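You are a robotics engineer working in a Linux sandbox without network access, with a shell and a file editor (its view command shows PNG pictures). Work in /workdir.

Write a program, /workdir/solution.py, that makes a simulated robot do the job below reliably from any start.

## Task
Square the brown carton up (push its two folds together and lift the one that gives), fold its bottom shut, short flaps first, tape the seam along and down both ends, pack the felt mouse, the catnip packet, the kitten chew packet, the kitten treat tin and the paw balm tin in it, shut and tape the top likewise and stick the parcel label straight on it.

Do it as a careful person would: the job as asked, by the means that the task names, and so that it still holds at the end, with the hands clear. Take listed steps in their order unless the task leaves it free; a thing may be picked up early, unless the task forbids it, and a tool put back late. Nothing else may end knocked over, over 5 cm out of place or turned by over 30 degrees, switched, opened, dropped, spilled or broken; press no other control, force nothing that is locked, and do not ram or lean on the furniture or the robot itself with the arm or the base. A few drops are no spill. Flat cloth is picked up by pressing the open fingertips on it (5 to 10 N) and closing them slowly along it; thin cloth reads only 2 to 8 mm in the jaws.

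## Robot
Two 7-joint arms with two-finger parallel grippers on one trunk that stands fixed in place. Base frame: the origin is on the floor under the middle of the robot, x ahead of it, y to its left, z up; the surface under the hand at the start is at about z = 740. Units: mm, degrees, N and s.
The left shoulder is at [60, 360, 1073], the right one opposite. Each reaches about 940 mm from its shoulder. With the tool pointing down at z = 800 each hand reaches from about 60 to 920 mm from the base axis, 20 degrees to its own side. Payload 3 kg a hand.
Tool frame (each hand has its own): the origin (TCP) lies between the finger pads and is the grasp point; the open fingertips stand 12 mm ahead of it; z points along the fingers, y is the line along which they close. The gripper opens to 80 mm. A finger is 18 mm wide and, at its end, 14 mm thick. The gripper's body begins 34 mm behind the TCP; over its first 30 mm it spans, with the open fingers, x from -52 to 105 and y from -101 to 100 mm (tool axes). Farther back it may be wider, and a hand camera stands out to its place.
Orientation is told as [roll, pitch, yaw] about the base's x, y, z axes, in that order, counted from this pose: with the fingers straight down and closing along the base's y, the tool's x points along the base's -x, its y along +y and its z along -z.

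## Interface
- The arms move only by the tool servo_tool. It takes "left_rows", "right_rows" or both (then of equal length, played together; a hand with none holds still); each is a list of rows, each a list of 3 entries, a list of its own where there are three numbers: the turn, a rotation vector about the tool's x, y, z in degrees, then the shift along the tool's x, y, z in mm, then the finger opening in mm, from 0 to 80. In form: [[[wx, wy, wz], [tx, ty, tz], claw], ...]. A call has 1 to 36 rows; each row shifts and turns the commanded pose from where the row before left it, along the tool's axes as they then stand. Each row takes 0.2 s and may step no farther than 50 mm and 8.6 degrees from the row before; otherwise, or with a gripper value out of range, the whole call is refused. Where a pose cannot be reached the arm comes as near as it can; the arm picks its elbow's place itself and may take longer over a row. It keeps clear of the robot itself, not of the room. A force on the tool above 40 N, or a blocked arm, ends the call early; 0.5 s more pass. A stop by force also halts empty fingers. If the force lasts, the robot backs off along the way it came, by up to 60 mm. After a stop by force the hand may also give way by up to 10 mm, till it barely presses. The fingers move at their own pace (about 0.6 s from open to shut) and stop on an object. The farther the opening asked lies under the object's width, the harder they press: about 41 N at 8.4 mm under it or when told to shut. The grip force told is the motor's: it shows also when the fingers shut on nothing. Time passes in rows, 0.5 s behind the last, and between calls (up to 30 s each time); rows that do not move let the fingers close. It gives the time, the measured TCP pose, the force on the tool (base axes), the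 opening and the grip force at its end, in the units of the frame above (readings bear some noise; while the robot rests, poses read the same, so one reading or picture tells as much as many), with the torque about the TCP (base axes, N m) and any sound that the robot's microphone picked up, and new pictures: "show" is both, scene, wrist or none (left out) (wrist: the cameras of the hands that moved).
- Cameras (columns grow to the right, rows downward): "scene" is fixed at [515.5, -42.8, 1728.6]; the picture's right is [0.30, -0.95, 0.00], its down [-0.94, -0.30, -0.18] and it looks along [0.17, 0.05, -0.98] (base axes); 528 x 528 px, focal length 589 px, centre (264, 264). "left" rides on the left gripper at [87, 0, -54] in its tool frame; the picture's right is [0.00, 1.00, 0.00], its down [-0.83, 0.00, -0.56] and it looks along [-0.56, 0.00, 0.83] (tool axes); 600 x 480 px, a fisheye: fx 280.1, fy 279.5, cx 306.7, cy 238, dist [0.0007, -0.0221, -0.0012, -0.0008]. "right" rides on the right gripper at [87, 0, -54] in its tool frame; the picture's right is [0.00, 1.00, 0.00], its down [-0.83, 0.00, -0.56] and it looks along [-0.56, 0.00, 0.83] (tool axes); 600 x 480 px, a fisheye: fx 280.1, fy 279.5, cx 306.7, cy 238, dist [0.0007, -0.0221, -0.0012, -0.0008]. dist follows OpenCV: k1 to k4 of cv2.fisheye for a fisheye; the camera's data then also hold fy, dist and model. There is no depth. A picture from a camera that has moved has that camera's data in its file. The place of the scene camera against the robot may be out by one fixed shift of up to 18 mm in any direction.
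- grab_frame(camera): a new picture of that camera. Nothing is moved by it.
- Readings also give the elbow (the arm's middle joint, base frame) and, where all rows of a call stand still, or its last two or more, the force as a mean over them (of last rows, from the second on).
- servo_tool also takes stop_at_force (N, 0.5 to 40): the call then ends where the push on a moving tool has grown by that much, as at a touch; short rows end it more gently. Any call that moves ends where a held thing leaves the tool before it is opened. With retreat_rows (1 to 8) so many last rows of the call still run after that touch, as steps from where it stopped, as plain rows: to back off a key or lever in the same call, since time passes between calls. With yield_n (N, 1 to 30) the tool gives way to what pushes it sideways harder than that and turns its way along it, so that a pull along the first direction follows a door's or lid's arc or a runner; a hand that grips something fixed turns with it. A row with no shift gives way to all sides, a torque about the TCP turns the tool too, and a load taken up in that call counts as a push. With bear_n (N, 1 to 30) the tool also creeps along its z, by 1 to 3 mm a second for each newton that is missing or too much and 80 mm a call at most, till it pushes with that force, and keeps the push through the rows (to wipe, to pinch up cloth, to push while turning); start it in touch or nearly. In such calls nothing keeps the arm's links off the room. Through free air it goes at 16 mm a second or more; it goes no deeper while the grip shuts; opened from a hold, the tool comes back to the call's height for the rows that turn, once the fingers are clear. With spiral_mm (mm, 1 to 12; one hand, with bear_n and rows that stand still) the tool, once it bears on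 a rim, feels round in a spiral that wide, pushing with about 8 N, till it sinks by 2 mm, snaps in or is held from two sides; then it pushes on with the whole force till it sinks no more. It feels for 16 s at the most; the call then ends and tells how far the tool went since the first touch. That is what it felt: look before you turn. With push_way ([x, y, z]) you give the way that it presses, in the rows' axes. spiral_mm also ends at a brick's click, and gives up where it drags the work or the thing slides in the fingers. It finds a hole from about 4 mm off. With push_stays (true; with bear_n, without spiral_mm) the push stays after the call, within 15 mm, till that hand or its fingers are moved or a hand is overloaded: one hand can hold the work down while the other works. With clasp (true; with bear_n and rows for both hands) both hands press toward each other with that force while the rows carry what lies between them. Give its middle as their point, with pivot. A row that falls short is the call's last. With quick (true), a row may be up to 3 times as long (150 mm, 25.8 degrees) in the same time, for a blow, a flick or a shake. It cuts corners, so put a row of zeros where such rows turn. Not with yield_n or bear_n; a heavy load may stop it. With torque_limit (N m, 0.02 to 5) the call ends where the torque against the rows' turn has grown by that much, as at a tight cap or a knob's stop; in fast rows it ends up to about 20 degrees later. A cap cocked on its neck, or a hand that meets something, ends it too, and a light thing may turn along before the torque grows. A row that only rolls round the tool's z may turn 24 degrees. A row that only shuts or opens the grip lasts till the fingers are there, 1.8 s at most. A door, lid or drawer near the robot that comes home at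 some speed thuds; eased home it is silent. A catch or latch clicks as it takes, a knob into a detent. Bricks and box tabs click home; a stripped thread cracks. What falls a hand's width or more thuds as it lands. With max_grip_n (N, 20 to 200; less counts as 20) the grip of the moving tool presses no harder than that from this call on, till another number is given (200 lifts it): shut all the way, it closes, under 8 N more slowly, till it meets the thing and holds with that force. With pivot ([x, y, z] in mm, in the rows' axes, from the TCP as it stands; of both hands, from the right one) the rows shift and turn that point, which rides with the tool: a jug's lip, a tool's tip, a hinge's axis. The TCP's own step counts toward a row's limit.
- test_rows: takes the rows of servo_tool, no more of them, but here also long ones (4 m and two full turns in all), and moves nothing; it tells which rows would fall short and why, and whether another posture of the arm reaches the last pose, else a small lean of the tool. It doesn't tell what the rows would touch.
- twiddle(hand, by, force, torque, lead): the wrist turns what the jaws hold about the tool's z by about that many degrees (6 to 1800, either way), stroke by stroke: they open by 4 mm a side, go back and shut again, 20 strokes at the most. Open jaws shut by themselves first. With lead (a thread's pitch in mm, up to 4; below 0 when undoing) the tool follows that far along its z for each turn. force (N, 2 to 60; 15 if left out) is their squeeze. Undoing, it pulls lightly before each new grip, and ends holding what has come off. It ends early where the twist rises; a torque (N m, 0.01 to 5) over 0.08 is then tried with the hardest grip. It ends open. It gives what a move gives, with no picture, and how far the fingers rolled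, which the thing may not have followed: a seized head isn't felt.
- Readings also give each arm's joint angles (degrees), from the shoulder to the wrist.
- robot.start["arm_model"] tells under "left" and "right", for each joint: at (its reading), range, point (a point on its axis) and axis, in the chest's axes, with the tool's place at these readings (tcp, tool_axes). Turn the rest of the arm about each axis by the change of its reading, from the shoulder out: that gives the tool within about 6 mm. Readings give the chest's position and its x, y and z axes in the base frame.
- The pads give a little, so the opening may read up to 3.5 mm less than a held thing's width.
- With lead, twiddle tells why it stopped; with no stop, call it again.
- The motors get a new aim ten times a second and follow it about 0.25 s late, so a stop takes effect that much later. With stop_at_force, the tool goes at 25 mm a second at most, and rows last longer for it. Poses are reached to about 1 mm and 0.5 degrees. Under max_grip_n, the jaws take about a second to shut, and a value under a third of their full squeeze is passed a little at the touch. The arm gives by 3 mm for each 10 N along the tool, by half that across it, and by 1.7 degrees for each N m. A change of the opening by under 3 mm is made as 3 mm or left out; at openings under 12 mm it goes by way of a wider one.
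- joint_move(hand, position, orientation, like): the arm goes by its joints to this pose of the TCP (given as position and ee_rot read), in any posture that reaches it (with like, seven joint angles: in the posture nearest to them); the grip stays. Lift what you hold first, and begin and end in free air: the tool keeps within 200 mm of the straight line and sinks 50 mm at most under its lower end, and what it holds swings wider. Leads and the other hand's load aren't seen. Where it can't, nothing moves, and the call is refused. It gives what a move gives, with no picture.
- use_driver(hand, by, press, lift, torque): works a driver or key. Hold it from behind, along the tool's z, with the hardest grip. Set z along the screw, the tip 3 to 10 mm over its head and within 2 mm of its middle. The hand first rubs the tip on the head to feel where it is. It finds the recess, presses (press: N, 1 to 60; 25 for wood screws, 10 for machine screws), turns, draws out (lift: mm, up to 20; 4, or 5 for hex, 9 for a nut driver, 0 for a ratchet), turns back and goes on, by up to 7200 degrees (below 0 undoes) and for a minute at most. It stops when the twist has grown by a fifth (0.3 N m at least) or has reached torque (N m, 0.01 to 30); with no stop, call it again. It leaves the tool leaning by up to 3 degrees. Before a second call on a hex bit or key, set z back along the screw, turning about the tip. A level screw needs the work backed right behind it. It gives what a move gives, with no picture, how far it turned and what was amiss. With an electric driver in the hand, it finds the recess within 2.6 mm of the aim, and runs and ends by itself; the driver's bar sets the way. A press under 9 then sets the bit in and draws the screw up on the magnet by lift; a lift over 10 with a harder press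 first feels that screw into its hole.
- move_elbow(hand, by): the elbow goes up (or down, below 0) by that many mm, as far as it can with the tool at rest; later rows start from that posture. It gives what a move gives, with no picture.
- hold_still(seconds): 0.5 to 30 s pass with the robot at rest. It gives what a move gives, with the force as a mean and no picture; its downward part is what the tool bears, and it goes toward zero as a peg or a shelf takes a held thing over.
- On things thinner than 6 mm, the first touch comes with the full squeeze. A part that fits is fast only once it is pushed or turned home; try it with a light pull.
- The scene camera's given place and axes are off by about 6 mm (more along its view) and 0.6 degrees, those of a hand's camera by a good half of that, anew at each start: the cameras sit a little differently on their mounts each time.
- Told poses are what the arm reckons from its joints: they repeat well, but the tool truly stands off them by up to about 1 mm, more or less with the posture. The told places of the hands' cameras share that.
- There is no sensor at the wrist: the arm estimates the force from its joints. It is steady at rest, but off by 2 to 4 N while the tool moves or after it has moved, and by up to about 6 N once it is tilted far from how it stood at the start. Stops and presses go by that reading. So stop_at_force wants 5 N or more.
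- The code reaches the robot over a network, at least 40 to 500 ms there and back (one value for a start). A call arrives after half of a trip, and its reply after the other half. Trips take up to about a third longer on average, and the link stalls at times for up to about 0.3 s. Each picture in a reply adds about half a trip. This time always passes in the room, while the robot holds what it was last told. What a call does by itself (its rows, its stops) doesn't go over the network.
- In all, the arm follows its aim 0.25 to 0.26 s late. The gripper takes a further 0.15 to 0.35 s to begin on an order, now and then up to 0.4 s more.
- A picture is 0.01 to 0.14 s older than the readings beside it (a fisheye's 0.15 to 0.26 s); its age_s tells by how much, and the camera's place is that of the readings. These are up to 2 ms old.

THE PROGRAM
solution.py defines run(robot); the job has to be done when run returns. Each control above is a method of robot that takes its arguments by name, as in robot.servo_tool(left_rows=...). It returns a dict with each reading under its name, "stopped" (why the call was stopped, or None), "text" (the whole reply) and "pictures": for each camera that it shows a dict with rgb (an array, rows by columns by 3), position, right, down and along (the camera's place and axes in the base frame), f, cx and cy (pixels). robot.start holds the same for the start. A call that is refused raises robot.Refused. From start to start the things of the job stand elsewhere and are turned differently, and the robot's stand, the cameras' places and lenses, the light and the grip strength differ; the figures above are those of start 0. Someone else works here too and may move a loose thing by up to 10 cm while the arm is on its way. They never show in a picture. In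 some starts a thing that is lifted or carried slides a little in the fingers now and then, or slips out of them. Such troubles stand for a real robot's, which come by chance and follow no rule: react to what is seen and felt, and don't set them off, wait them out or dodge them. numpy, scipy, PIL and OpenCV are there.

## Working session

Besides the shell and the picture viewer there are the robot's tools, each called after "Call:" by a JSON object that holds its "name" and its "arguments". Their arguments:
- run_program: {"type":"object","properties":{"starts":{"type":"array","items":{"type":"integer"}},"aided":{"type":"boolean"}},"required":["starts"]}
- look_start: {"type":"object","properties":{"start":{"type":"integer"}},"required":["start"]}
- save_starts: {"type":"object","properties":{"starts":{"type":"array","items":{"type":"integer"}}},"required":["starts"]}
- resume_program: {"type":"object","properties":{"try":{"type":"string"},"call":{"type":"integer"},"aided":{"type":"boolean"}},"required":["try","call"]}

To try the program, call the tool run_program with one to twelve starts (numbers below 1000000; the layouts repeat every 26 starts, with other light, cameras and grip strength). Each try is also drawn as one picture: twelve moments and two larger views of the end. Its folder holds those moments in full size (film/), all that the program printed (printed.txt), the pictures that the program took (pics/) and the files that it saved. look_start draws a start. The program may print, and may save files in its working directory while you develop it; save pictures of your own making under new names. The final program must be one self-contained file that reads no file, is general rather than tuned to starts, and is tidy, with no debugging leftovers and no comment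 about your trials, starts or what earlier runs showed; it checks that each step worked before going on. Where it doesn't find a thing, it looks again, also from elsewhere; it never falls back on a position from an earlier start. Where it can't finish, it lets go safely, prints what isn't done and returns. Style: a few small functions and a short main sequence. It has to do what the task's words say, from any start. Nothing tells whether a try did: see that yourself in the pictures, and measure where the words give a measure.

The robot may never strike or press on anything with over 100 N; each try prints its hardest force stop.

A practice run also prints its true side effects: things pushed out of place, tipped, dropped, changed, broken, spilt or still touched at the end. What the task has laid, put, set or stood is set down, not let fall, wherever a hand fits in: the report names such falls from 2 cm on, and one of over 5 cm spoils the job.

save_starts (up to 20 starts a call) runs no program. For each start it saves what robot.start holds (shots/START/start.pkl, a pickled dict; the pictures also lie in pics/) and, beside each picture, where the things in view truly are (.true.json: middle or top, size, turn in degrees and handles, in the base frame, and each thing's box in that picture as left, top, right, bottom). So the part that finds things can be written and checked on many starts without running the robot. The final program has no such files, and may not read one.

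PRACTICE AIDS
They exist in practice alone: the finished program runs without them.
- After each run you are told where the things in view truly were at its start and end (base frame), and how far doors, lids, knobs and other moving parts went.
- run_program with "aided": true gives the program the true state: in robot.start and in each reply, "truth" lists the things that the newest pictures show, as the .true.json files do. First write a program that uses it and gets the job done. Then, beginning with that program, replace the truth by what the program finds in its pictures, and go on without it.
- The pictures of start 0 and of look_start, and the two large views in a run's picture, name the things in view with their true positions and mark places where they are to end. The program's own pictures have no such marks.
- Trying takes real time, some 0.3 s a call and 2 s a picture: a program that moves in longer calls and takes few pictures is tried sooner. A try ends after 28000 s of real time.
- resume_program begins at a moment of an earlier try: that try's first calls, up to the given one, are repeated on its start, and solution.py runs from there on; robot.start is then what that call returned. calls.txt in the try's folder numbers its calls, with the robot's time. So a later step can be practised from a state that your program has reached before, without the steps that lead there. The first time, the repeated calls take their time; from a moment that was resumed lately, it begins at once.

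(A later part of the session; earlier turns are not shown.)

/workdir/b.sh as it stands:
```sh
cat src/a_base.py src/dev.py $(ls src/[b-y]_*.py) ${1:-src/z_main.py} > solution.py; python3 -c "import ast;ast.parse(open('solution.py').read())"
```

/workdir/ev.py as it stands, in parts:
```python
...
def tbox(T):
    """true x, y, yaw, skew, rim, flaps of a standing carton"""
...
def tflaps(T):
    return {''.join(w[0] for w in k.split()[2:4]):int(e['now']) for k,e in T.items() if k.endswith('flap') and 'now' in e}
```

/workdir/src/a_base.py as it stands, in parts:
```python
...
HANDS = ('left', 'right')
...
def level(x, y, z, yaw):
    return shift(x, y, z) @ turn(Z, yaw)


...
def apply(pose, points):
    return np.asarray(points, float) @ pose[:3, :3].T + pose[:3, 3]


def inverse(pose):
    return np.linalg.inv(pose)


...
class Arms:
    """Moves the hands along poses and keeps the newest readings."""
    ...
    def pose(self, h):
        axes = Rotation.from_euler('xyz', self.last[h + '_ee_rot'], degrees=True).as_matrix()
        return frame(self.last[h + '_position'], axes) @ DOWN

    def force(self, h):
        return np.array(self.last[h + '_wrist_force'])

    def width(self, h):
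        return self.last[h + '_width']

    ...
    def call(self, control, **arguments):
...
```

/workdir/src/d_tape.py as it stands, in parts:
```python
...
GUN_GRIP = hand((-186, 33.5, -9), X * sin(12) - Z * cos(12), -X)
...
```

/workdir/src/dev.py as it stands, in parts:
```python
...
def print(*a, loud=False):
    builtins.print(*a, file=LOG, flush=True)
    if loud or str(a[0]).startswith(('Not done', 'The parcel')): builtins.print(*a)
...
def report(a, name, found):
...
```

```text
While trying to pack the catnip packet: the hand met something on its way to the catnip packet.
While trying to pack the catnip packet: the hand met something on its way to the catnip packet.
While trying to pack the catnip packet: the hand met something on its way to the catnip packet.
Not done: pack the catnip packet, pack the kitten chew packet, pack the kitten treat tin, pack the paw balm tin, shut and tape its top, stick the label on.

start 1007: the program ran to its end; ended at 467 s after 224 calls; force stops 0; side effects: none; picture: runs/117_start1007/film.png
truly, at the start (base frame, mm): brown carton middle [632.0, -19.0, 742.0], turned -83.0 degrees; felt mouse middle [661.0, 173.0, 762.0], turned 0.0 degrees; brown carton inside top [593.0, -23.0, 828.0], turned -83.0 degrees; catnip packet middle [836.0, 313.0, 766.0], turned -88.0 degrees; kitten chew packet middle [752.0, 315.0, 767.0], turned -93.0 degrees; kitten treat tin middle [836.0, 193.0, 771.0], turned -90.0 degrees; paw balm tin middle [756.0, 215.0, 764.0], turned -90.0 degrees; parcel label middle [583.0, 297.0, 825.0], turned -90.0 degrees; label feeder middle [609.0, 297.0, 787.0], turned -90.0 degrees; goods board middle [700.0, 255.0, 745.0], turned -90.0 degrees; brown carton back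 bottom flap middle [564.0, -198.0, 752.0], turned to 0.0 degrees (shut 90.0, open 0.0); brown carton back wall middle [653.0, -187.0, 752.0], turned to 178.0 degrees (shut 90.0, open 0.0); brown carton right bottom flap middle [571.0, -222.0, 745.0], turned to -0.0 degrees (shut 90.0, open 0.0); brown carton front bottom flap middle [544.0, -29.0, 742.0], turned to 0.0 degrees (shut 90.0, open 0.0); brown carton right wall middle [656.0, -212.0, 745.0], turned to 2.0 degrees (shut 90.0, open 0.0); brown carton left bottom flap middle [545.0, -4.0, 749.0], turned to 0.0 degrees (shut 90.0, open 0.0)
truly, at the end (base frame, mm): brown carton middle [608.0, -307.0, 871.0], turned 10.0 degrees; felt mouse middle [661.0, 173.0, 762.0], turned 0.0 degrees; brown carton inside top [594.0, -222.0, 911.0], turned 10.0 degrees; catnip packet middle [836.0, 313.0, 766.0], turned -88.0 degrees; kitten chew packet middle [752.0, 315.0, 767.0], turned -93.0 degrees; kitten treat tin middle [836.0, 193.0, 771.0], turned -90.0 degrees; paw balm tin middle [756.0, 215.0, 764.0], turned -90.0 degrees; parcel label middle [583.0, 297.0, 825.0], turned -90.0 degrees; brown carton front bottom flap middle [603.0, -273.0, 943.0], turned to 52.9 degrees (shut 90.0, open 0.0); brown carton left bottom flap middle [529.0, -234.0, 914.0], turned to 88.8 degrees (shut 90.0, open 0.0); brown carton back bottom flap middle [590.0, -169.0, 943.0], turned to 52.7 degrees (shut 90.0, open 0.0); brown carton right bottom flap middle [664.0, -209.0, 914.0], turned to 88.8 degrees (shut 90.0, open 0.0); label feeder middle [609.0, 297.0, 787.0], turned -90.0 degrees; brown carton left wall middle [486.0, -240.0, 871.0], turned to 88.1 degrees (shut 90.0, open 0.0); brown carton right wall middle [707.0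, -203.0, 871.0], turned to 88.1 degrees (shut 90.0, open 0.0); brown carton back wall middle [585.0, -135.0, 871.0], turned to 91.9 degrees (shut 90.0, open 0.0)
truly, parts that move: brown carton back bottom flap turns from 90 (shut) to 0 (open) degrees: 0 at the start, -35.1 to 90.3 on the way, 52.7 at the end; brown carton back wall turns from 90 (shut) to 0 (open) degrees: 178 at the start, 45 to 178 on the way, 91.9 at the end; brown carton right bottom flap turns from 90 (shut) to 0 (open) degrees: -0 at the start, -0 to 91.3 on the way, 88.8 at the end; brown carton front bottom flap turns from 90 (shut) to 0 (open) degrees: 0 at the start, -1.5 to 90.3 on the way, 52.9 at the end; brown carton right wall turns from 90 (shut) to 0 (open) degrees: 2 at the start, 2 to 135 on the way, 88.1 at the end; brown carton left bottom flap turns from 90 (shut) to 0 (open) degrees: 0 at the start, 0 to 91.9 on the way, 88.8 at the end; brown carton left wall turns from 90 (shut) to 0 (open) degrees: 2 at the start, 2 to 135 on the way, 88.1 at the end; brown carton right top flap turns from 90 (shut) to 0 (open) degrees: -0 at the start, -0 to -0 on the way, 0 at the end
While trying to shut and tape its bottom: the roller has lost the carton.
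While trying to shut and tape its bottom: a pose was out of reach.
While trying to shut and tape its bottom: a pose was out of reach.
While trying to shut and tape its bottom: a pose was out of reach.
While trying to shut and tape its bottom: a pose was out of reach.
While trying to shut and tape its bottom: a pose was out of reach.
While trying to shut and tape its bottom: a pose was out of reach.
Not done: shut and tape its bottom, lay it over, stand it upright, pack the felt mouse, pack the catnip packet, pack the kitten chew packet, pack the kitten treat tin, pack the paw balm tin, shut and tape its top, stick the label on.

start 1008: the program ran to its end; ended at 1004 s after 487 calls; force stops 0; side effects: none; picture: runs/117_start1008/film.png
truly, at the start (base frame, mm): brown carton middle [668.0, -23.0, 742.0], turned -90.0 degrees; felt mouse middle [661.0, 173.0, 762.0], turned 0.0 degrees; brown carton inside top [629.0, -22.0, 828.0], turned -90.0 degrees; catnip packet middle [836.0, 313.0, 766.0], turned -88.0 degrees; kitten chew packet middle [752.0, 315.0, 767.0], turned -93.0 degrees; kitten treat tin middle [836.0, 193.0, 771.0], turned -90.0 degrees; paw balm tin middle [756.0, 215.0, 764.0], turned -90.0 degrees; parcel label middle [583.0, 297.0, 825.0], turned -90.0 degrees; label feeder middle [609.0, 297.0, 787.0], turned -90.0 degrees; brown carton back wall middle [667.0, -193.0, 752.0], turned to 178.0 degrees (shut 90.0, open 0.0); goods board middle [700.0, 255.0, 745.0], turned -90.0 degrees; brown carton back bottom flap middle [578.0, -192.0, 752.0], turned to 0.0 degrees (shut 90.0, open 0.0); brown carton back top flap middle [756.0, -193.0, 752.0], turned to 0.0 degrees (shut 90.0, open 0.0); blue tape gun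 middle [683.0, -393.0, 779.0], turned 8.0 degrees; brown carton left wall middle [668.0, 2.0, 749.0], turned to 2.0 degrees (shut 90.0, open 0.0); brown carton front bottom flap middle [579.0, -22.0, 742.0], turned to 0.0 degrees (shut 90.0, open 0.0)
truly, at the end (base frame, mm): brown carton middle [601.0, -213.0, 787.0], turned 160.0 degrees; parcel label middle [613.0, -170.0, 835.0], turned -110.0 degrees; label feeder middle [609.0, 297.0, 787.0], turned -90.0 degrees; blue tape gun middle [680.0, -393.0, 779.0], turned 9.0 degrees; brown carton front top flap middle [616.0, -172.0, 833.0], turned to 90.2 degrees (shut 90.0, open 0.0); brown carton left top flap middle [691.0, -155.0, 829.0], turned to 89.9 degrees (shut 90.0, open 0.0); tape gun board middle [687.0, -392.0, 745.0], turned -84.0 degrees; brown carton right top flap middle [563.0, -105.0, 829.0], turned to 89.9 degrees (shut 90.0, open 0.0); goods board middle [700.0, 255.0, 745.0], turned -90.0 degrees; brown carton back top flap middle [639.0, -88.0, 833.0], turned to 90.2 degrees (shut 90.0, open 0.0); brown carton left wall middle [733.0, -168.0, 787.0], turned to 87.7 degrees (shut 90.0, open 0.0); brown carton right wall middle [522.0, -92.0, 787.0], turned to 87.7 degrees (shut 90.0, open 0.0)
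truly, parts that move: brown carton back wall turns from 90 (shut) to 0 (open) degrees: 178 at the start, 45 to 178 on the way, 92.3 at the end; brown carton back bottom flap turns from 90 (shut) to 0 (open) degrees: 0 at the start, -35.3 to 90.3 on the way, 90 at the end; brown carton back top flap turns from 90 (shut) to 0 (open) degrees: 0 at the start, -35.1 to 90.3 on the way, 90.2 at the end; brown carton left wall turns from 90 (shut) to 0 (open) degrees: 2 at the start, 2 to 135 on the way, 87.7 at the end; brown carton front bottom flap turns from 90 (shut) to 0 (open) degrees: 0 at the start, -1.5 to 90.3 on the way, 90 at the end; brown carton left bottom flap turns from 90 (shut) to 0 (open) degrees: 0 at the start, 0 to 91.4 on the way, 89.7 at the end; brown carton right wall turns from 90 (shut) to 0 (open) degrees: 2 at the start, 2 to 135 on the way, 87.7 at the end; brown carton right top flap turns from 90 (shut) to 0 (open) degrees: -0 at the start, -1.4 to 91.6 on the way, 89.9 at the end
The parcel is done.

start 1009: the program ran to its end; ended at 1003 s after 483 calls; force stops 0; side effects: none; picture: runs/117_start1009/film.png
truly, at the start (base frame, mm): brown carton middle [655.0, -10.0, 742.0], turned -113.0 degrees; felt mouse middle [667.0, 175.0, 762.0], turned 0.0 degrees; brown carton inside top [618.0, 6.0, 828.0], turned -113.0 degrees; catnip packet middle [842.0, 315.0, 766.0], turned -88.0 degrees; kitten chew packet middle [758.0, 317.0, 767.0], turned -93.0 degrees; kitten treat tin middle [842.0, 195.0, 771.0], turned -90.0 degrees; paw balm tin middle [762.0, 217.0, 764.0], turned -90.0 degrees; parcel label middle [589.0, 299.0, 825.0], turned -90.0 degrees; label feeder middle [615.0, 299.0, 787.0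], turned -90.0 degrees; brown carton back top flap middle [672.0, -201.0, 752.0], turned to 0.0 degrees (shut 90.0, open 0.0); brown carton back wall middle [590.0, -167.0, 752.0], turned to 178.0 degrees (shut 90.0, open 0.0); goods board middle [706.0, 257.0, 745.0], turned -90.0 degrees; brown carton back bottom flap middle [508.0, -133.0, 752.0], turned to 0.0 degrees (shut 90.0, open 0.0); brown carton right bottom flap middle [502.0, -157.0, 745.0], turned to -0.0 degrees (shut 90.0, open 0.0); blue tape gun middle [674.0, -432.0, 779.0], turned -6.0 degrees; brown carton front top flap middle [737.0, -44.0, 742.0], turned to 0.0 degrees (shut 90.0, open 0.0)
truly, at the end (base frame, mm): brown carton middle [604.0, -218.0, 787.0], turned 161.0 degrees; parcel label middle [616.0, -175.0, 835.0], turned -109.0 degrees; label feeder middle [615.0, 299.0, 787.0], turned -90.0 degrees; brown carton front top flap middle [619.0, -177.0, 833.0], turned to 90.2 degrees (shut 90.0, open 0.0); blue tape gun middle [672.0, -432.0, 779.0], turned -6.0 degrees; brown carton left top flap middle [694.0, -159.0, 829.0], turned to 89.9 degrees (shut 90.0, open 0.0); tape gun board middle [678.0, -432.0, 745.0], turned -98.0 degrees; brown carton right top flap middle [566.0, -111.0, 829.0], turned to 89.9 degrees (shut 90.0, open 0.0); goods board middle [706.0, 257.0, 745.0], turned -90.0 degrees; brown carton back top flap middle [641.0, -93.0, 833.0], turned to 90.2 degrees (shut 90.0, open 0.0); brown carton left wall middle [736.0, -172.0, 787.0], turned to 87.7 degrees (shut 90.0, open 0.0); brown carton right wall middle [525.0, -98.0, 787.0], turned to 87.7 degrees (shut 90.0, open 0.0)
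truly, parts that move: brown carton back top flap turns from 90 (shut) to 0 (open) degrees: 0 at the start, -34.4 to 90.3 on the way, 90.2 at the end; brown carton back wall turns from 90 (shut) to 0 (open) degrees: 178 at the start, 45 to 178 on the way, 92.3 at the end; brown carton back bottom flap turns from 90 (shut) to 0 (open) degrees: 0 at the start, -34.8 to 90.3 on the way, 90 at the end; brown carton right bottom flap turns from 90 (shut) to 0 (open) degrees: -0 at the start, -0 to 91.2 on the way, 89.7 at the end; brown carton front top flap turns from 90 (shut) to 0 (open) degrees: 0 at the start, -1.5 to 90.3 on the way, 90.2 at the end; brown carton left top flap turns from 90 (shut) to 0 (open) degrees: 0 at the start, -0.8 to 90.7 on the way, 89.9 at the end; brown carton left bottom flap turns from 90 (shut) to 0 (open) degrees: 0 at the start, 0 to 91.4 on the way, 89.7 at the end; brown carton front bottom flap turns from 90 (shut) to 0 (open) degrees: 0 at the start, -1.5 to 90.3 on the way, 90 at the end
The parcel is done.

start 1010: the program ran to its end; ended at 1013 s after 503 calls; force stops 0; side effects: none; picture: runs/117_start1010/film.png
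truly, at the start (base frame, mm): brown carton middle [678.0, -39.0, 742.0], turned -86.0 degrees; felt mouse middle [711.0, 123.0, 762.0], turned 0.0 degrees; brown carton inside top [639.0, -42.0, 828.0], turned -86.0 degrees; catnip packet middle [886.0, 263.0, 766.0], turned -88.0 degrees; kitten chew packet middle [802.0, 265.0, 767.0], turned -93.0 degrees; kitten treat tin middle [886.0, 143.0, 771.0], turned -90.0 degrees; paw balm tin middle [806.0, 165.0, 764.0], turned -90.0 degrees; parcel label middle [633.0, 247.0, 825.0], turned -90.0 degrees; label feeder middle [659.0, 247.0, 787.0], turned -90.0 degrees; goods board middle [750.0, 205.0, 745.0], turned -90.0 degrees; brown carton back bottom flap middle [601.0, -215.0, 752.0], turned to 0.1 degrees (shut 90.0, open 0.0); brown carton back wall middle [689.0, -209.0, 752.0], turned to 178.0 degrees (shut 90.0, open 0.0); brown carton right bottom flap middle [606.0, -239.0, 745.0], turned to -0.1 degrees (shut 90.0, open 0.0); brown carton front bottom flap middle [590.0, -45.0, 742.0], turned to 0.0 degrees (shut 90.0, open 0.0); brown carton left bottom flap middle [592.0, -20.0, 749.0], turned to 0.1 degrees (shut 90.0, open 0.0); brown carton right wall middle [691.0, -234.0, 745.0], turned to 2.0 degrees (shut 90.0, open 0.0)
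truly, at the end (base frame, mm): brown carton middle [597.0, -213.0, 787.0], turned 160.0 degrees; parcel label middle [610.0, -170.0, 835.0], turned -110.0 degrees; brown carton front top flap middle [612.0, -173.0, 833.0], turned to 90.2 degrees (shut 90.0, open 0.0); label feeder middle [659.0, 247.0, 787.0], turned -90.0 degrees; blue tape gun middle [712.0, -467.0, 779.0], turned 0.0 degrees; brown carton left top flap middle [688.0, -156.0, 829.0], turned to 89.9 degrees (shut 90.0, open 0.0); tea towel middle [500.0, 652.0, 882.0], its own corners [[333.0, 765.0, 880.0], [335.0, 761.0, 882.0], [342.0, 762.0, 883.0], [346.0, 762.0, 886.0]], 27% lying open; tape gun board middle [718.0, -467.0, 745.0], turned -93.0 degrees; brown carton right top flap middle [560.0, -106.0, 829.0], turned to 89.9 degrees (shut 90.0, open 0.0); brown carton back top flap middle [636.0, -89.0, 833.0], turned to 90.2 degrees (shut 90.0, open 0.0); brown carton left wall middle [729.0, -170.0, 787.0], turned to 87.9 degrees (shut 90.0, open 0.0); goods board middle [750.0, 205.0, 745.0], turned -90.0 degrees; brown carton right wall middle [519.0, -92.0, 787.0], turned to 87.9 degrees (shut 90.0, open 0.0); ironing board middle [400.0, 650.0, 439.0], turned 0.0 degrees
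truly, parts that move: brown carton back bottom flap turns from 90 (shut) to 0 (open) degrees: 0.1 at the start, -34.9 to 90.3 on the way, 90 at the end; brown carton back wall turns from 90 (shut) to 0 (open) degrees: 178 at the start, 45 to 178 on the way, 92.1 at the end; brown carton right bottom flap turns from 90 (shut) to 0 (open) degrees: -0.1 at the start, -0.1 to 91.6 on the way, 89.7 at the end; brown carton front bottom flap turns from 90 (shut) to 0 (open) degrees: 0 at the start, -1.4 to 90.3 on the way, 90 at the end; brown carton left bottom flap turns from 90 (shut) to 0 (open) degrees: 0.1 at the start, 0.1 to 91.6 on the way, 89.7 at the end; brown carton right wall turns from 90 (shut) to 0 (open) degrees: 2 at the start, 2 to 135 on the way, 87.9 at the end; brown carton left wall turns from 90 (shut) to 0 (open) degrees: 2 at the start, 2 to 135 on the way, 87.9 at the end; brown carton right top flap turns from 90 (shut) to 0 (open) degrees: -0.1 at the start, -1 to 91.8 on the way, 89.9 at the end
The parcel is done.

start 1011: the program ran to its end; ended at 1040 s after 561 calls; force stops 0; side effects: none; picture: runs/117_start1011/film.png
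truly, at the start (base frame, mm): brown carton middle [630.0, 5.0, 742.0], turned -78.0 degrees; felt mouse middle [661.0, 173.0, 762.0], turned 0.0 degrees; brown carton inside top [591.0, -3.0, 828.0], turned -78.0 degrees; catnip packet middle [836.0, 313.0, 766.0], turned -88.0 degrees; kitten chew packet middle [752.0, 315.0, 767.0], turned -93.0 degrees; kitten treat tin middle [836.0, 193.0, 771.0], turned -90.0 degrees; paw balm tin middle [756.0, 215.0, 764.0], turned -90.0 degrees; parcel label middle [583.0, 297.0, 825.0], turned -90.0 degrees; brown carton back wall middle [664.0, -162.0, 752.0], turned to 178.0 degrees (shut 90.0, open 0.0); brown carton back bottom flap middle [577.0, -180.0, 752.0], turned to 0.0 degrees (shut 90.0, open 0.0); brown carton back top flap middle [751.0, -143.0, 752.0], turned to 0.0 degrees (shut 90.0, open 0.0); brown carton left wall middle [625.0, 29.0, 749.0], turned to 2.0 degrees (shut 90.0, open 0.0); brown carton front bottom flap middle [543.0, -13.0, 742.0], turned to 0.0 degrees (shut 90.0, open 0.0); brown carton front top flap middle [717.0, 23.0, 742.0], turned to 0.0 degrees (shut 90.0, open 0.0); label feeder middle [609.0, 297.0, 787.0], turned -90.0 degrees; brown carton left bottom flap middle [541.0, 12.0, 749.0], turned to 0.0 degrees (shut 90.0, open 0.0)
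truly, at the end (base frame, mm): brown carton middle [600.0, -216.0, 787.0], turned 160.0 degrees; parcel label middle [610.0, -172.0, 835.0], turned -110.0 degrees; label feeder middle [609.0, 297.0, 787.0], turned -90.0 degrees; brown carton front top flap middle [615.0, -175.0, 833.0], turned to 90.2 degrees (shut 90.0, open 0.0); blue tape gun middle [691.0, -419.0, 779.0], turned 11.0 degrees; brown carton left top flap middle [691.0, -158.0, 829.0], turned to 89.9 degrees (shut 90.0, open 0.0); tape gun board middle [697.0, -418.0, 745.0], turned -81.0 degrees; brown carton right top flap middle [562.0, -108.0, 829.0], turned to 89.9 degrees (shut 90.0, open 0.0); goods board middle [700.0, 255.0, 745.0], turned -90.0 degrees; brown carton back top flap middle [638.0, -91.0, 833.0], turned to 90.2 degrees (shut 90.0, open 0.0); brown carton left wall middle [732.0, -171.0, 787.0], turned to 87.7 degrees (shut 90.0, open 0.0); tea towel middle [450.0, 702.0, 882.0], its own corners [[283.0, 815.0, 880.0], [285.0, 811.0, 882.0], [292.0, 812.0, 883.0], [296.0, 812.0, 886.0]], 27% lying open; brown carton right wall middle [521.0, -95.0, 787.0], turned to 87.7 degrees (shut 90.0, open 0.0)
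truly, parts that move: brown carton back wall turns from 90 (shut) to 0 (open) degrees: 178 at the start, 45 to 178 on the way, 92.3 at the end; brown carton back bottom flap turns from 90 (shut) to 0 (open) degrees: 0 at the start, -35.3 to 90.3 on the way, 90 at the end; brown carton back top flap turns from 90 (shut) to 0 (open) degrees: 0 at the start, -34.6 to 90.3 on the way, 90.2 at the end; brown carton left wall turns from 90 (shut) to 0 (open) degrees: 2 at the start, 2 to 135 on the way, 87.7 at the end; brown carton front bottom flap turns from 90 (shut) to 0 (open) degrees: 0 at the start, -1.5 to 90.3 on the way, 90 at the end; brown carton front top flap turns from 90 (shut) to 0 (open) degrees: 0 at the start, -1.5 to 90.3 on the way, 90.2 at the end; brown carton left bottom flap turns from 90 (shut) to 0 (open) degrees: 0 at the start, 0 to 91.3 on the way, 89.7 at the end; brown carton left top flap turns from 90 (shut) to 0 (open) degrees: 0 at the start, -0.5 to 90.4 on the way, 89.9 at the end
While trying to pack the paw balm tin: the paw balm tin is not well in the fingers.
While trying to pack the paw balm tin: stopped in row 6 (left hand): the held thing left the tool; the commanded pose is now the measured one.
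The parcel is done.

start 1012: the program ran to its end; ended at 1070 s after 492 calls; force stops 0; side effects: none; picture: runs/117_start1012/film.png
truly, at the start (base frame, mm): brown carton middle [675.0, -8.0, 742.0], turned -88.0 degrees; felt mouse middle [661.0, 173.0, 762.0], turned 0.0 degrees; brown carton inside top [635.0, -10.0, 828.0], turned -88.0 degrees; catnip packet middle [836.0, 313.0, 766.0], turned -88.0 degrees; kitten chew packet middle [752.0, 315.0, 767.0], turned -93.0 degrees; kitten treat tin middle [836.0, 193.0, 771.0], turned -90.0 degrees; paw balm tin middle [756.0, 215.0, 764.0], turned -90.0 degrees; parcel label middle [583.0, 297.0, 825.0], turned -90.0 degrees; brown carton back wall middle [681.0, -178.0, 752.0], turned to 178.0 degrees (shut 90.0, open 0.0); brown carton back bottom flap middle [592.0, -182.0, 752.0], turned to 0.0 degrees (shut 90.0, open 0.0); brown carton right wall middle [682.0, -204.0, 745.0], turned to 2.0 degrees (shut 90.0, open 0.0); brown carton right bottom flap middle [597.0, -207.0, 745.0], turned to -0.0 degrees (shut 90.0, open 0.0); brown carton back top flap middle [770.0, -175.0, 752.0], turned to 0.0 degrees (shut 90.0, open 0.0); label feeder middle [609.0, 297.0, 787.0], turned -90.0 degrees; brown carton right top flap middle [767.0, -200.0, 745.0], turned to -0.0 degrees (shut 90.0, open 0.0); brown carton front bottom flap middle [586.0, -12.0, 742.0], turned to 0.0 degrees (shut 90.0, open 0.0)
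truly, at the end (base frame, mm): brown carton middle [598.0, -215.0, 787.0], turned 160.0 degrees; parcel label middle [608.0, -172.0, 835.0], turned -110.0 degrees; label feeder middle [609.0, 297.0, 787.0], turned -90.0 degrees; brown carton front top flap middle [613.0, -174.0, 833.0], turned to 90.2 degrees (shut 90.0, open 0.0); blue tape gun middle [699.0, -455.0, 779.0], turned -1.0 degrees; brown carton left top flap middle [688.0, -157.0, 829.0], turned to 89.9 degrees (shut 90.0, open 0.0); tape gun board middle [705.0, -453.0, 745.0], turned -94.0 degrees; brown carton right top flap middle [560.0, -108.0, 829.0], turned to 89.9 degrees (shut 90.0, open 0.0); goods board middle [700.0, 255.0, 745.0], turned -90.0 degrees; brown carton back top flap middle [636.0, -90.0, 833.0], turned to 90.2 degrees (shut 90.0, open 0.0); brown carton left wall middle [730.0, -170.0, 787.0], turned to 87.7 degrees (shut 90.0, open 0.0); brown carton right wall middle [519.0, -94.0, 787.0], turned to 87.7 degrees (shut 90.0, open 0.0)
truly, parts that move: brown carton back wall turns from 90 (shut) to 0 (open) degrees: 178 at the start, 45 to 178 on the way, 92.3 at the end; brown carton back bottom flap turns from 90 (shut) to 0 (open) degrees: 0 at the start, -35 to 90.3 on the way, 90 at the end; brown carton right wall turns from 90 (shut) to 0 (open) degrees: 2 at the start, 2 to 135 on the way, 87.7 at the end; brown carton right bottom flap turns from 90 (shut) to 0 (open) degrees: -0 at the start, -0 to 90.8 on the way, 89.7 at the end; brown carton back top flap turns from 90 (shut) to 0 (open) degrees: 0 at the start, -34.8 to 90.3 on the way, 90.2 at the end; brown carton right top flap turns from 90 (shut) to 0 (open) degrees: -0 at the start, -1.4 to 91 on the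 way, 89.9 at the end; brown carton front bottom flap turns from 90 (shut) to 0 (open) degrees: 0 at the start, -1.5 to 90.3 on the way, 90 at the end; brown carton left wall turns from 90 (shut) to 0 (open) degrees: 2 at the start, 2 to 135 on the way, 87.7 at the end
The parcel is done.
```

```bash
cd /workdir; sh b.sh; grep -n "" runs/117_start1007/calls.txt | sed -n '95,135p' | cut -c1-160
```

```text
95:95 205.7 s grab_frame
96:96 208.0 s servo_tool
97:97 209.3 s servo_tool
98:98 210.7 s servo_tool
99:99 211.5 s servo_tool
100:100 213.2 s servo_tool
101:101 215.4 s servo_tool
102:102 221.0 s servo_tool
103:103 221.8 s servo_tool
104:104 222.5 s servo_tool
105:105 223.3 s servo_tool
106:106 224.1 s servo_tool
107:107 224.8 s servo_tool
108:108 225.6 s servo_tool
109:109 226.4 s servo_tool
110:110 227.3 s servo_tool
111:111 228.3 s servo_tool
112:112 229.3 s servo_tool
113:113 230.3 s servo_tool
114:114 237.8 s servo_tool
115:115 239.1 s servo_tool
116:116 239.9 s servo_tool
117:117 240.7 s servo_tool
118:118 242.2 s servo_tool
119:119 243.2 s servo_tool
120:120 246.6 s servo_tool
121:121 247.5 s servo_tool
122:122 248.9 s servo_tool
123:123 250.1 s servo_tool
124:124 253.8 s servo_tool
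125:125 255.6 s servo_tool
126:126 257.6 s servo_tool
127:127 259.3 s servo_tool
128:128 260.1 s servo_tool
129:129 263.1 s servo_tool
130:130 264.8 s servo_tool
131:131 266.1 s servo_tool
132:132 269.0 s joint_move
133:133 270.0 s servo_tool
134:134 273.9 s servo_tool
135:135 277.1 s servo_tool
```

Call:
{"name": "run_program", "arguments": {"starts": [1001,1006,1007], "aided": true}}

```text
start 1001: the program ran to its end; ended at 995 s after 481 calls; force stops 0; side effects: none; picture: runs/118_start1001/film.png
truly, at the start (base frame, mm): brown carton middle [694.0, -104.0, 742.0], turned -99.0 degrees; felt mouse middle [667.0, 128.0, 762.0], turned 0.0 degrees; brown carton inside top [655.0, -97.0, 828.0], turned -99.0 degrees; catnip packet middle [842.0, 268.0, 766.0], turned -88.0 degrees; kitten chew packet middle [758.0, 270.0, 767.0], turned -93.0 degrees; kitten treat tin middle [842.0, 148.0, 771.0], turned -90.0 degrees; paw balm tin middle [762.0, 170.0, 764.0], turned -90.0 degrees; parcel label middle [589.0, 252.0, 825.0], turned -90.0 degrees; label feeder middle [615.0, 252.0, 787.0], turned -90.0 degrees; goods board middle [706.0, 210.0, 745.0], turned -90.0 degrees; brown carton back bottom flap middle [578.0, -257.0, 752.0], turned to 0.0 degrees (shut 90.0, open 0.0); brown carton front bottom flap middle [606.0, -89.0, 742.0], turned to 0.0 degrees (shut 90.0, open 0.0); brown carton back wall middle [666.0, -271.0, 752.0], turned to 178.0 degrees (shut 90.0, open 0.0); brown carton left bottom flap middle [614.0, -65.0, 749.0], turned to 0.0 degrees (shut 90.0, open 0.0); brown carton right bottom flap middle [578.0, -282.0, 745.0], turned to -0.0 degrees (shut 90.0, open 0.0); brown carton left wall middle [698.0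, -79.0, 749.0], turned to 2.0 degrees (shut 90.0, open 0.0)
truly, at the end (base frame, mm): brown carton middle [607.0, -214.0, 787.0], turned 162.0 degrees; parcel label middle [616.0, -169.0, 835.0], turned -108.0 degrees; label feeder middle [615.0, 252.0, 787.0], turned -90.0 degrees; brown carton front top flap middle [620.0, -173.0, 833.0], turned to 90.2 degrees (shut 90.0, open 0.0); brown carton left top flap middle [695.0, -154.0, 829.0], turned to 89.9 degrees (shut 90.0, open 0.0); blue tape gun middle [755.0, -502.0, 779.0], turned 19.0 degrees; brown carton right top flap middle [566.0, -108.0, 829.0], turned to 89.9 degrees (shut 90.0, open 0.0); brown carton back top flap middle [641.0, -88.0, 833.0], turned to 90.2 degrees (shut 90.0, open 0.0); brown carton left wall middle [737.0, -166.0, 787.0], turned to 87.7 degrees (shut 90.0, open 0.0); goods board middle [706.0, 210.0, 745.0], turned -90.0 degrees; tape gun board middle [760.0, -500.0, 745.0], turned -74.0 degrees; brown carton right wall middle [525.0, -96.0, 787.0], turned to 87.7 degrees (shut 90.0, open 0.0)
truly, parts that move: brown carton back bottom flap turns from 90 (shut) to 0 (open) degrees: 0 at the start, -35.5 to 90.3 on the way, 90 at the end; brown carton front bottom flap turns from 90 (shut) to 0 (open) degrees: 0 at the start, -1.5 to 90.3 on the way, 90 at the end; brown carton back wall turns from 90 (shut) to 0 (open) degrees: 178 at the start, 45 to 178 on the way, 92.3 at the end; brown carton left bottom flap turns from 90 (shut) to 0 (open) degrees: 0 at the start, 0 to 91.7 on the way, 89.7 at the end; brown carton right bottom flap turns from 90 (shut) to 0 (open) degrees: -0 at the start, -0 to 91.5 on the way, 89.7 at the end; brown carton left wall turns from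 90 (shut) to 0 (open) degrees: 2 at the start, 2 to 135 on the way, 87.7 at the end; brown carton right top flap turns from 90 (shut) to 0 (open) degrees: -0 at the start, -0 to 91.5 on the way, 89.9 at the end; brown carton right wall turns from 90 (shut) to 0 (open) degrees: 2 at the start, 2 to 135 on the way, 87.7 at the end
peek labelled [ 631.  -130.6  -18.    -2. ] (array([ -2.4, -41.2,   0.7]), np.float64(0.0), 0) l F[ 0.8 -2.7  0.6] w14.5 r F[ 1.5 -0.4  0.1] w43.9
The parcel is done.

start 1006: the program ran to its end; ended at 1029 s after 496 calls; force stops 0; side effects: none; picture: runs/118_start1006/film.png
truly, at the start (base frame, mm): brown carton middle [647.0, -37.0, 742.0], turned -98.0 degrees; felt mouse middle [661.0, 173.0, 762.0], turned 0.0 degrees; brown carton inside top [608.0, -32.0, 828.0], turned -98.0 degrees; catnip packet middle [836.0, 313.0, 766.0], turned -88.0 degrees; kitten chew packet middle [752.0, 315.0, 767.0], turned -93.0 degrees; kitten treat tin middle [836.0, 193.0, 771.0], turned -90.0 degrees; paw balm tin middle [756.0, 215.0, 764.0], turned -90.0 degrees; parcel label middle [583.0, 297.0, 825.0], turned -90.0 degrees; tea towel middle [450.0, 702.0, 882.0], its own corners [[283.0, 815.0, 880.0], [285.0, 811.0, 882.0], [292.0, 812.0, 883.0], [296.0, 812.0, 886.0]], 27% lying open; ironing board middle [350.0, 700.0, 439.0], turned 0.0 degrees; brown carton back wall middle [623.0, -205.0, 752.0], turned to 178.0 degrees (shut 90.0, open 0.0); brown carton back bottom flap middle [535.0, -193.0, 752.0], turned to 0.0 degrees (shut 90.0, open 0.0); brown carton right bottom flap middle [535.0, -218.0, 745.0], turned to -0.0 degrees (shut 90.0, open 0.0); brown carton back top flap middle [711.0,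 -218.0, 752.0], turned to 0.0 degrees (shut 90.0, open 0.0); brown carton left wall middle [650.0, -12.0, 749.0], turned to 2.0 degrees (shut 90.0, open 0.0); brown carton front bottom flap middle [559.0, -25.0, 742.0], turned to 0.0 degrees (shut 90.0, open 0.0)
truly, at the end (base frame, mm): brown carton middle [600.0, -215.0, 787.0], turned 160.0 degrees; parcel label middle [612.0, -172.0, 835.0], turned -110.0 degrees; label feeder middle [609.0, 297.0, 787.0], turned -90.0 degrees; brown carton front top flap middle [615.0, -174.0, 833.0], turned to 90.2 degrees (shut 90.0, open 0.0); brown carton left top flap middle [691.0, -157.0, 829.0], turned to 89.9 degrees (shut 90.0, open 0.0); blue tape gun middle [764.0, -448.0, 779.0], turned 1.0 degrees; brown carton right top flap middle [564.0, -107.0, 829.0], turned to 89.9 degrees (shut 90.0, open 0.0); goods board middle [700.0, 255.0, 745.0], turned -90.0 degrees; brown carton back top flap middle [640.0, -90.0, 833.0], turned to 90.2 degrees (shut 90.0, open 0.0); brown carton left wall middle [732.0, -171.0, 787.0], turned to 87.7 degrees (shut 90.0, open 0.0); tape gun board middle [771.0, -449.0, 745.0], turned -92.0 degrees; tea towel middle [450.0, 702.0, 882.0], its own corners [[283.0, 815.0, 880.0], [285.0, 811.0, 882.0], [292.0, 812.0, 883.0], [296.0, 812.0, 886.0]], 27% lying open; brown carton right wall middle [523.0, -93.0, 787.0], turned to 87.7 degrees (shut 90.0, open 0.0)
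truly, parts that move: brown carton back wall turns from 90 (shut) to 0 (open) degrees: 178 at the start, 45 to 178 on the way, 92.3 at the end; brown carton back bottom flap turns from 90 (shut) to 0 (open) degrees: 0 at the start, -34.9 to 90.3 on the way, 90 at the end; brown carton right bottom flap turns from 90 (shut) to 0 (open) degrees: -0 at the start, -0 to 91.7 on the way, 89.7 at the end; brown carton back top flap turns from 90 (shut) to 0 (open) degrees: 0 at the start, -34.7 to 90.3 on the way, 90.2 at the end; brown carton left wall turns from 90 (shut) to 0 (open) degrees: 2 at the start, 2 to 135 on the way, 87.7 at the end; brown carton front bottom flap turns from 90 (shut) to 0 (open) degrees: 0 at the start, -1.5 to 90.3 on the way, 90 at the end; brown carton left bottom flap turns from 90 (shut) to 0 (open) degrees: 0 at the start, 0 to 91.8 on the way, 89.7 at the end; brown carton right top flap turns from 90 (shut) to 0 (open) degrees: -0 at the start, -0.7 to 91.4 on the way, 89.9 at the end
peek labelled [ 627.4 -132.7  -20.    -1.6] (array([ -1.1, -42.3,   0.7]), np.float64(0.0), 0) l F[ 1.9 -0.1  2.6] w14.2 r F[-2.1  1.2 -1.2] w44.1
The parcel is done.

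start 1007: the program ran to its end; ended at 998 s after 534 calls; force stops 0; side effects: none; picture: runs/118_start1007/film.png
truly, at the start (base frame, mm): brown carton middle [632.0, -19.0, 742.0], turned -83.0 degrees; felt mouse middle [661.0, 173.0, 762.0], turned 0.0 degrees; brown carton inside top [593.0, -23.0, 828.0], turned -83.0 degrees; catnip packet middle [836.0, 313.0, 766.0], turned -88.0 degrees; kitten chew packet middle [752.0, 315.0, 767.0], turned -93.0 degrees; kitten treat tin middle [836.0, 193.0, 771.0], turned -90.0 degrees; paw balm tin middle [756.0, 215.0, 764.0], turned -90.0 degrees; parcel label middle [583.0, 297.0, 825.0], turned -90.0 degrees; label feeder middle [609.0, 297.0, 787.0], turned -90.0 degrees; goods board middle [700.0, 255.0, 745.0], turned -90.0 degrees; brown carton back bottom flap middle [564.0, -198.0, 752.0], turned to 0.0 degrees (shut 90.0, open 0.0); brown carton back wall middle [653.0, -187.0, 752.0], turned to 178.0 degrees (shut 90.0, open 0.0); brown carton right bottom flap middle [571.0, -222.0, 745.0], turned to -0.0 degrees (shut 90.0, open 0.0); brown carton front bottom flap middle [544.0, -29.0, 742.0], turned to 0.0 degrees (shut 90.0, open 0.0); brown carton right wall middle [656.0, -212.0, 745.0], turned to 2.0 degrees (shut 90.0, open 0.0); brown carton left bottom flap middle [545.0, -4.0, 749.0], turned to 0.0 degrees (shut 90.0, open 0.0)
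truly, at the end (base frame, mm): brown carton middle [599.0, -213.0, 787.0], turned 160.0 degrees; parcel label middle [611.0, -172.0, 835.0], turned -110.0 degrees; label feeder middle [609.0, 297.0, 787.0], turned -90.0 degrees; brown carton front top flap middle [614.0, -173.0, 833.0], turned to 90.2 degrees (shut 90.0, open 0.0); brown carton left top flap middle [689.0, -155.0, 829.0], turned to 89.9 degrees (shut 90.0, open 0.0); blue tape gun middle [729.0, -452.0, 779.0], turned -6.0 degrees; brown carton right top flap middle [561.0, -106.0, 829.0], turned to 89.9 degrees (shut 90.0, open 0.0); tape gun board middle [737.0, -453.0, 745.0], turned -98.0 degrees; goods board middle [700.0, 255.0, 745.0], turned -90.0 degrees; brown carton back top flap middle [637.0, -88.0, 833.0], turned to 90.2 degrees (shut 90.0, open 0.0); brown carton left wall middle [731.0, -168.0, 787.0], turned to 87.7 degrees (shut 90.0, open 0.0); tea towel middle [450.0, 702.0, 882.0], its own corners [[283.0, 815.0, 880.0], [285.0, 811.0, 882.0], [292.0, 812.0, 883.0], [296.0, 812.0, 886.0]], 27% lying open; brown carton right wall middle [520.0, -93.0, 787.0], turned to 87.7 degrees (shut 90.0, open 0.0)
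truly, parts that move: brown carton back bottom flap turns from 90 (shut) to 0 (open) degrees: 0 at the start, -35.2 to 90.3 on the way, 90 at the end; brown carton back wall turns from 90 (shut) to 0 (open) degrees: 178 at the start, 45 to 178 on the way, 92.3 at the end; brown carton right bottom flap turns from 90 (shut) to 0 (open) degrees: -0 at the start, -0 to 91 on the way, 89.7 at the end; brown carton front bottom flap turns from 90 (shut) to 0 (open) degrees: 0 at the start, -1.5 to 90.3 on the way, 90 at the end; brown carton right wall turns from 90 (shut) to 0 (open) degrees: 2 at the start, 2 to 135 on the way, 87.7 at the end; brown carton left bottom flap turns from 90 (shut) to 0 (open) degrees: 0 at the start, 0 to 91.4 on the way, 89.7 at the end; brown carton left wall turns from 90 (shut) to 0 (open) degrees: 2 at the start, 2 to 135 on the way, 87.7 at the end; brown carton right top flap turns from 90 (shut) to 0 (open) degrees: -0 at the start, -1.3 to 91.6 on the way, 89.9 at the end
FAILED #201 t=390 the felt mouse is not well in the fingers | grasp:1433 < pick:1458 < pack:1530
peek labelled [ 625.6 -130.4  -20.    -2.2] (array([  0.6, -44.1,   0.7]), np.float64(0.0), 0) l F[0.8 0.4 0.7] w14.4 r F[-0.6 -1.3 -0.9] w44.2
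The parcel is done.
```

```bash
cd /workdir; cat > t_peek.py <<'EOF'
def run(robot):
    a = Arms(robot)
    for c in ('scene',) + HANDS: a.call('grab_frame', camera=c)
    T = SEEN['truth']; box = tbox(T); B = level(*box[:2], 916.5 + 1.8, box[2])
    print('box', box, tflaps(T), 'roller rel', (inverse(B) @ a.pose('right') @ inverse(GUN_GRIP))[:3, 3], 'gun in hand', 'blue tape gun' in T and apply(GUN_GRIP @ inverse(a.pose('right')), T['blue tape gun']['centre']), loud=True)
    print(*['%s%s F%s w%.1f q%s' % (h[0], a.pose(h)[:3, 3], a.force(h), a.width(h), np.round(a.last[h + '_joint angles'])) for h in HANDS], a.last['right_grip_force'], loud=True)
    report(a, 'peek', None)
EOF
sh b.sh t_peek.py; cat pv.py
```

```text
#!/usr/bin/env python3
# pv.py cols scale run:num:cam[:crop] ... -> v/a.png
import sys,os
from lp import *
fs=[]
for a in sys.argv[3:]:
    r,n,c,*crop=a.split(':'); f=glob.glob('runs/%s/v%03d_*.pkl'%(r.replace('_','_start'),int(n)))[0]
    o='v/%s_%s%s.png'%(r,n,c); cv2.imwrite(o,lp(f)['pics'][{'l':'left','r':'right','s':'scene'}[c]]['rgb'][...,::-1]); fs.append(o+''.join(':'+k for k in crop))
os.system('python3 m.py %s %s %s'%(sys.argv[1],sys.argv[2],' '.join(fs)))
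```

Call:
{"name": "resume_program", "arguments": {"try": "117_start1007", "call": 127, "aided": true}}

```text
start 1007: the program ran to its end; ended at 260 s after 3 calls; force stops 0; side effects: gift gun is still touched; picture: runs/119_start1007/film.png
truly, at the start (base frame, mm): brown carton middle [632.0, -19.0, 742.0], turned -83.0 degrees; felt mouse middle [661.0, 173.0, 762.0], turned 0.0 degrees; brown carton inside top [593.0, -23.0, 828.0], turned -83.0 degrees; catnip packet middle [836.0, 313.0, 766.0], turned -88.0 degrees; kitten chew packet middle [752.0, 315.0, 767.0], turned -93.0 degrees; kitten treat tin middle [836.0, 193.0, 771.0], turned -90.0 degrees; paw balm tin middle [756.0, 215.0, 764.0], turned -90.0 degrees; parcel label middle [583.0, 297.0, 825.0], turned -90.0 degrees; label feeder middle [609.0, 297.0, 787.0], turned -90.0 degrees; goods board middle [700.0, 255.0, 745.0], turned -90.0 degrees; brown carton back bottom flap middle [564.0, -198.0, 752.0], turned to 0.0 degrees (shut 90.0, open 0.0); brown carton back wall middle [653.0, -187.0, 752.0], turned to 178.0 degrees (shut 90.0, open 0.0); brown carton right bottom flap middle [571.0, -222.0, 745.0], turned to -0.0 degrees (shut 90.0, open 0.0); brown carton front bottom flap middle [544.0, -29.0, 742.0], turned to 0.0 degrees (shut 90.0, open 0.0); brown carton right wall middle [656.0, -212.0, 745.0], turned to 2.0 degrees (shut 90.0, open 0.0); brown carton left bottom flap middle [545.0, -4.0, 749.0], turned to 0.0 degrees (shut 90.0, open 0.0)
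truly, at the end (base frame, mm): brown carton middle [597.0, -213.0, 871.0], turned -21.0 degrees; felt mouse middle [661.0, 173.0, 762.0], turned 0.0 degrees; brown carton inside top [628.0, -132.0, 911.0], turned -21.0 degrees; catnip packet middle [836.0, 313.0, 766.0], turned -88.0 degrees; kitten chew packet middle [752.0, 315.0, 767.0], turned -93.0 degrees; kitten treat tin middle [836.0, 193.0, 771.0], turned -90.0 degrees; paw balm tin middle [756.0, 215.0, 764.0], turned -90.0 degrees; parcel label middle [583.0, 297.0, 825.0], turned -90.0 degrees; blue tape gun middle [588.0, -86.0, 1069.0], turned 96.0 degrees; brown carton front bottom flap middle [609.0, -181.0, 943.0], turned to 53.4 degrees (shut 90.0, open 0.0); brown carton left bottom flap middle [567.0, -110.0, 913.0], turned to 89.7 degrees (shut 90.0, open 0.0); brown carton back wall middle [666.0, -54.0, 871.0], turned to 92.3 degrees (shut 90.0, open 0.0); brown carton back bottom flap middle [650.0, -94.0, 917.0], turned to 90.0 degrees (shut 90.0, open 0.0); brown carton left wall middle [527.0, -92.0, 871.0], turned to 87.7 degrees (shut 90.0, open 0.0); brown carton right bottom flap middle [696.0, -157.0, 913.0], turned to 89.8 degrees (shut 90.0, open 0.0); brown carton back top flap middle [666.0, -55.0, 783.0], turned to 1.4 degrees (shut 90.0, open 0.0)
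truly, parts that move: brown carton back bottom flap turns from 90 (shut) to 0 (open) degrees: 0 at the start, -35.1 to 90.3 on the way, 90 at the end; brown carton back wall turns from 90 (shut) to 0 (open) degrees: 178 at the start, 45 to 178 on the way, 92.3 at the end; brown carton right bottom flap turns from 90 (shut) to 0 (open) degrees: -0 at the start, -0 to 91.3 on the way, 89.8 at the end; brown carton front bottom flap turns from 90 (shut) to 0 (open) degrees: 0 at the start, -1.5 to 90.3 on the way, 53.4 at the end; brown carton right wall turns from 90 (shut) to 0 (open) degrees: 2 at the start, 2 to 135 on the way, 87.7 at the end; brown carton left bottom flap turns from 90 (shut) to 0 (open) degrees: 0 at the start, 0 to 91.9 on the way, 89.7 at the end; brown carton left wall turns from 90 (shut) to 0 (open) degrees: 2 at the start, 2 to 135 on the way, 87.7 at the end; brown carton right top flap turns from 90 (shut) to 0 (open) degrees: -0 at the start, -0 to -0 on the way, 0 at the end
box [ 631.5 -133.4  -21.     2.5] bb90 bt1 fb53 lb89 rb89 roller rel [-111.5   -2.7    6.6] gun in hand [-145.1   51.2  -31.2]
l[ 738.    70.8 1025. ] F[1.2 0.2 2.7] w49.9 q[ 17.  38.   9.  70.  -6.  72. -84.] r[ 564.3 -100.8 1110.2] F[0.  0.2 0.5] w21.8 q[-17.  -8.  31. 138. 107.  59.  51.] 33.9
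```

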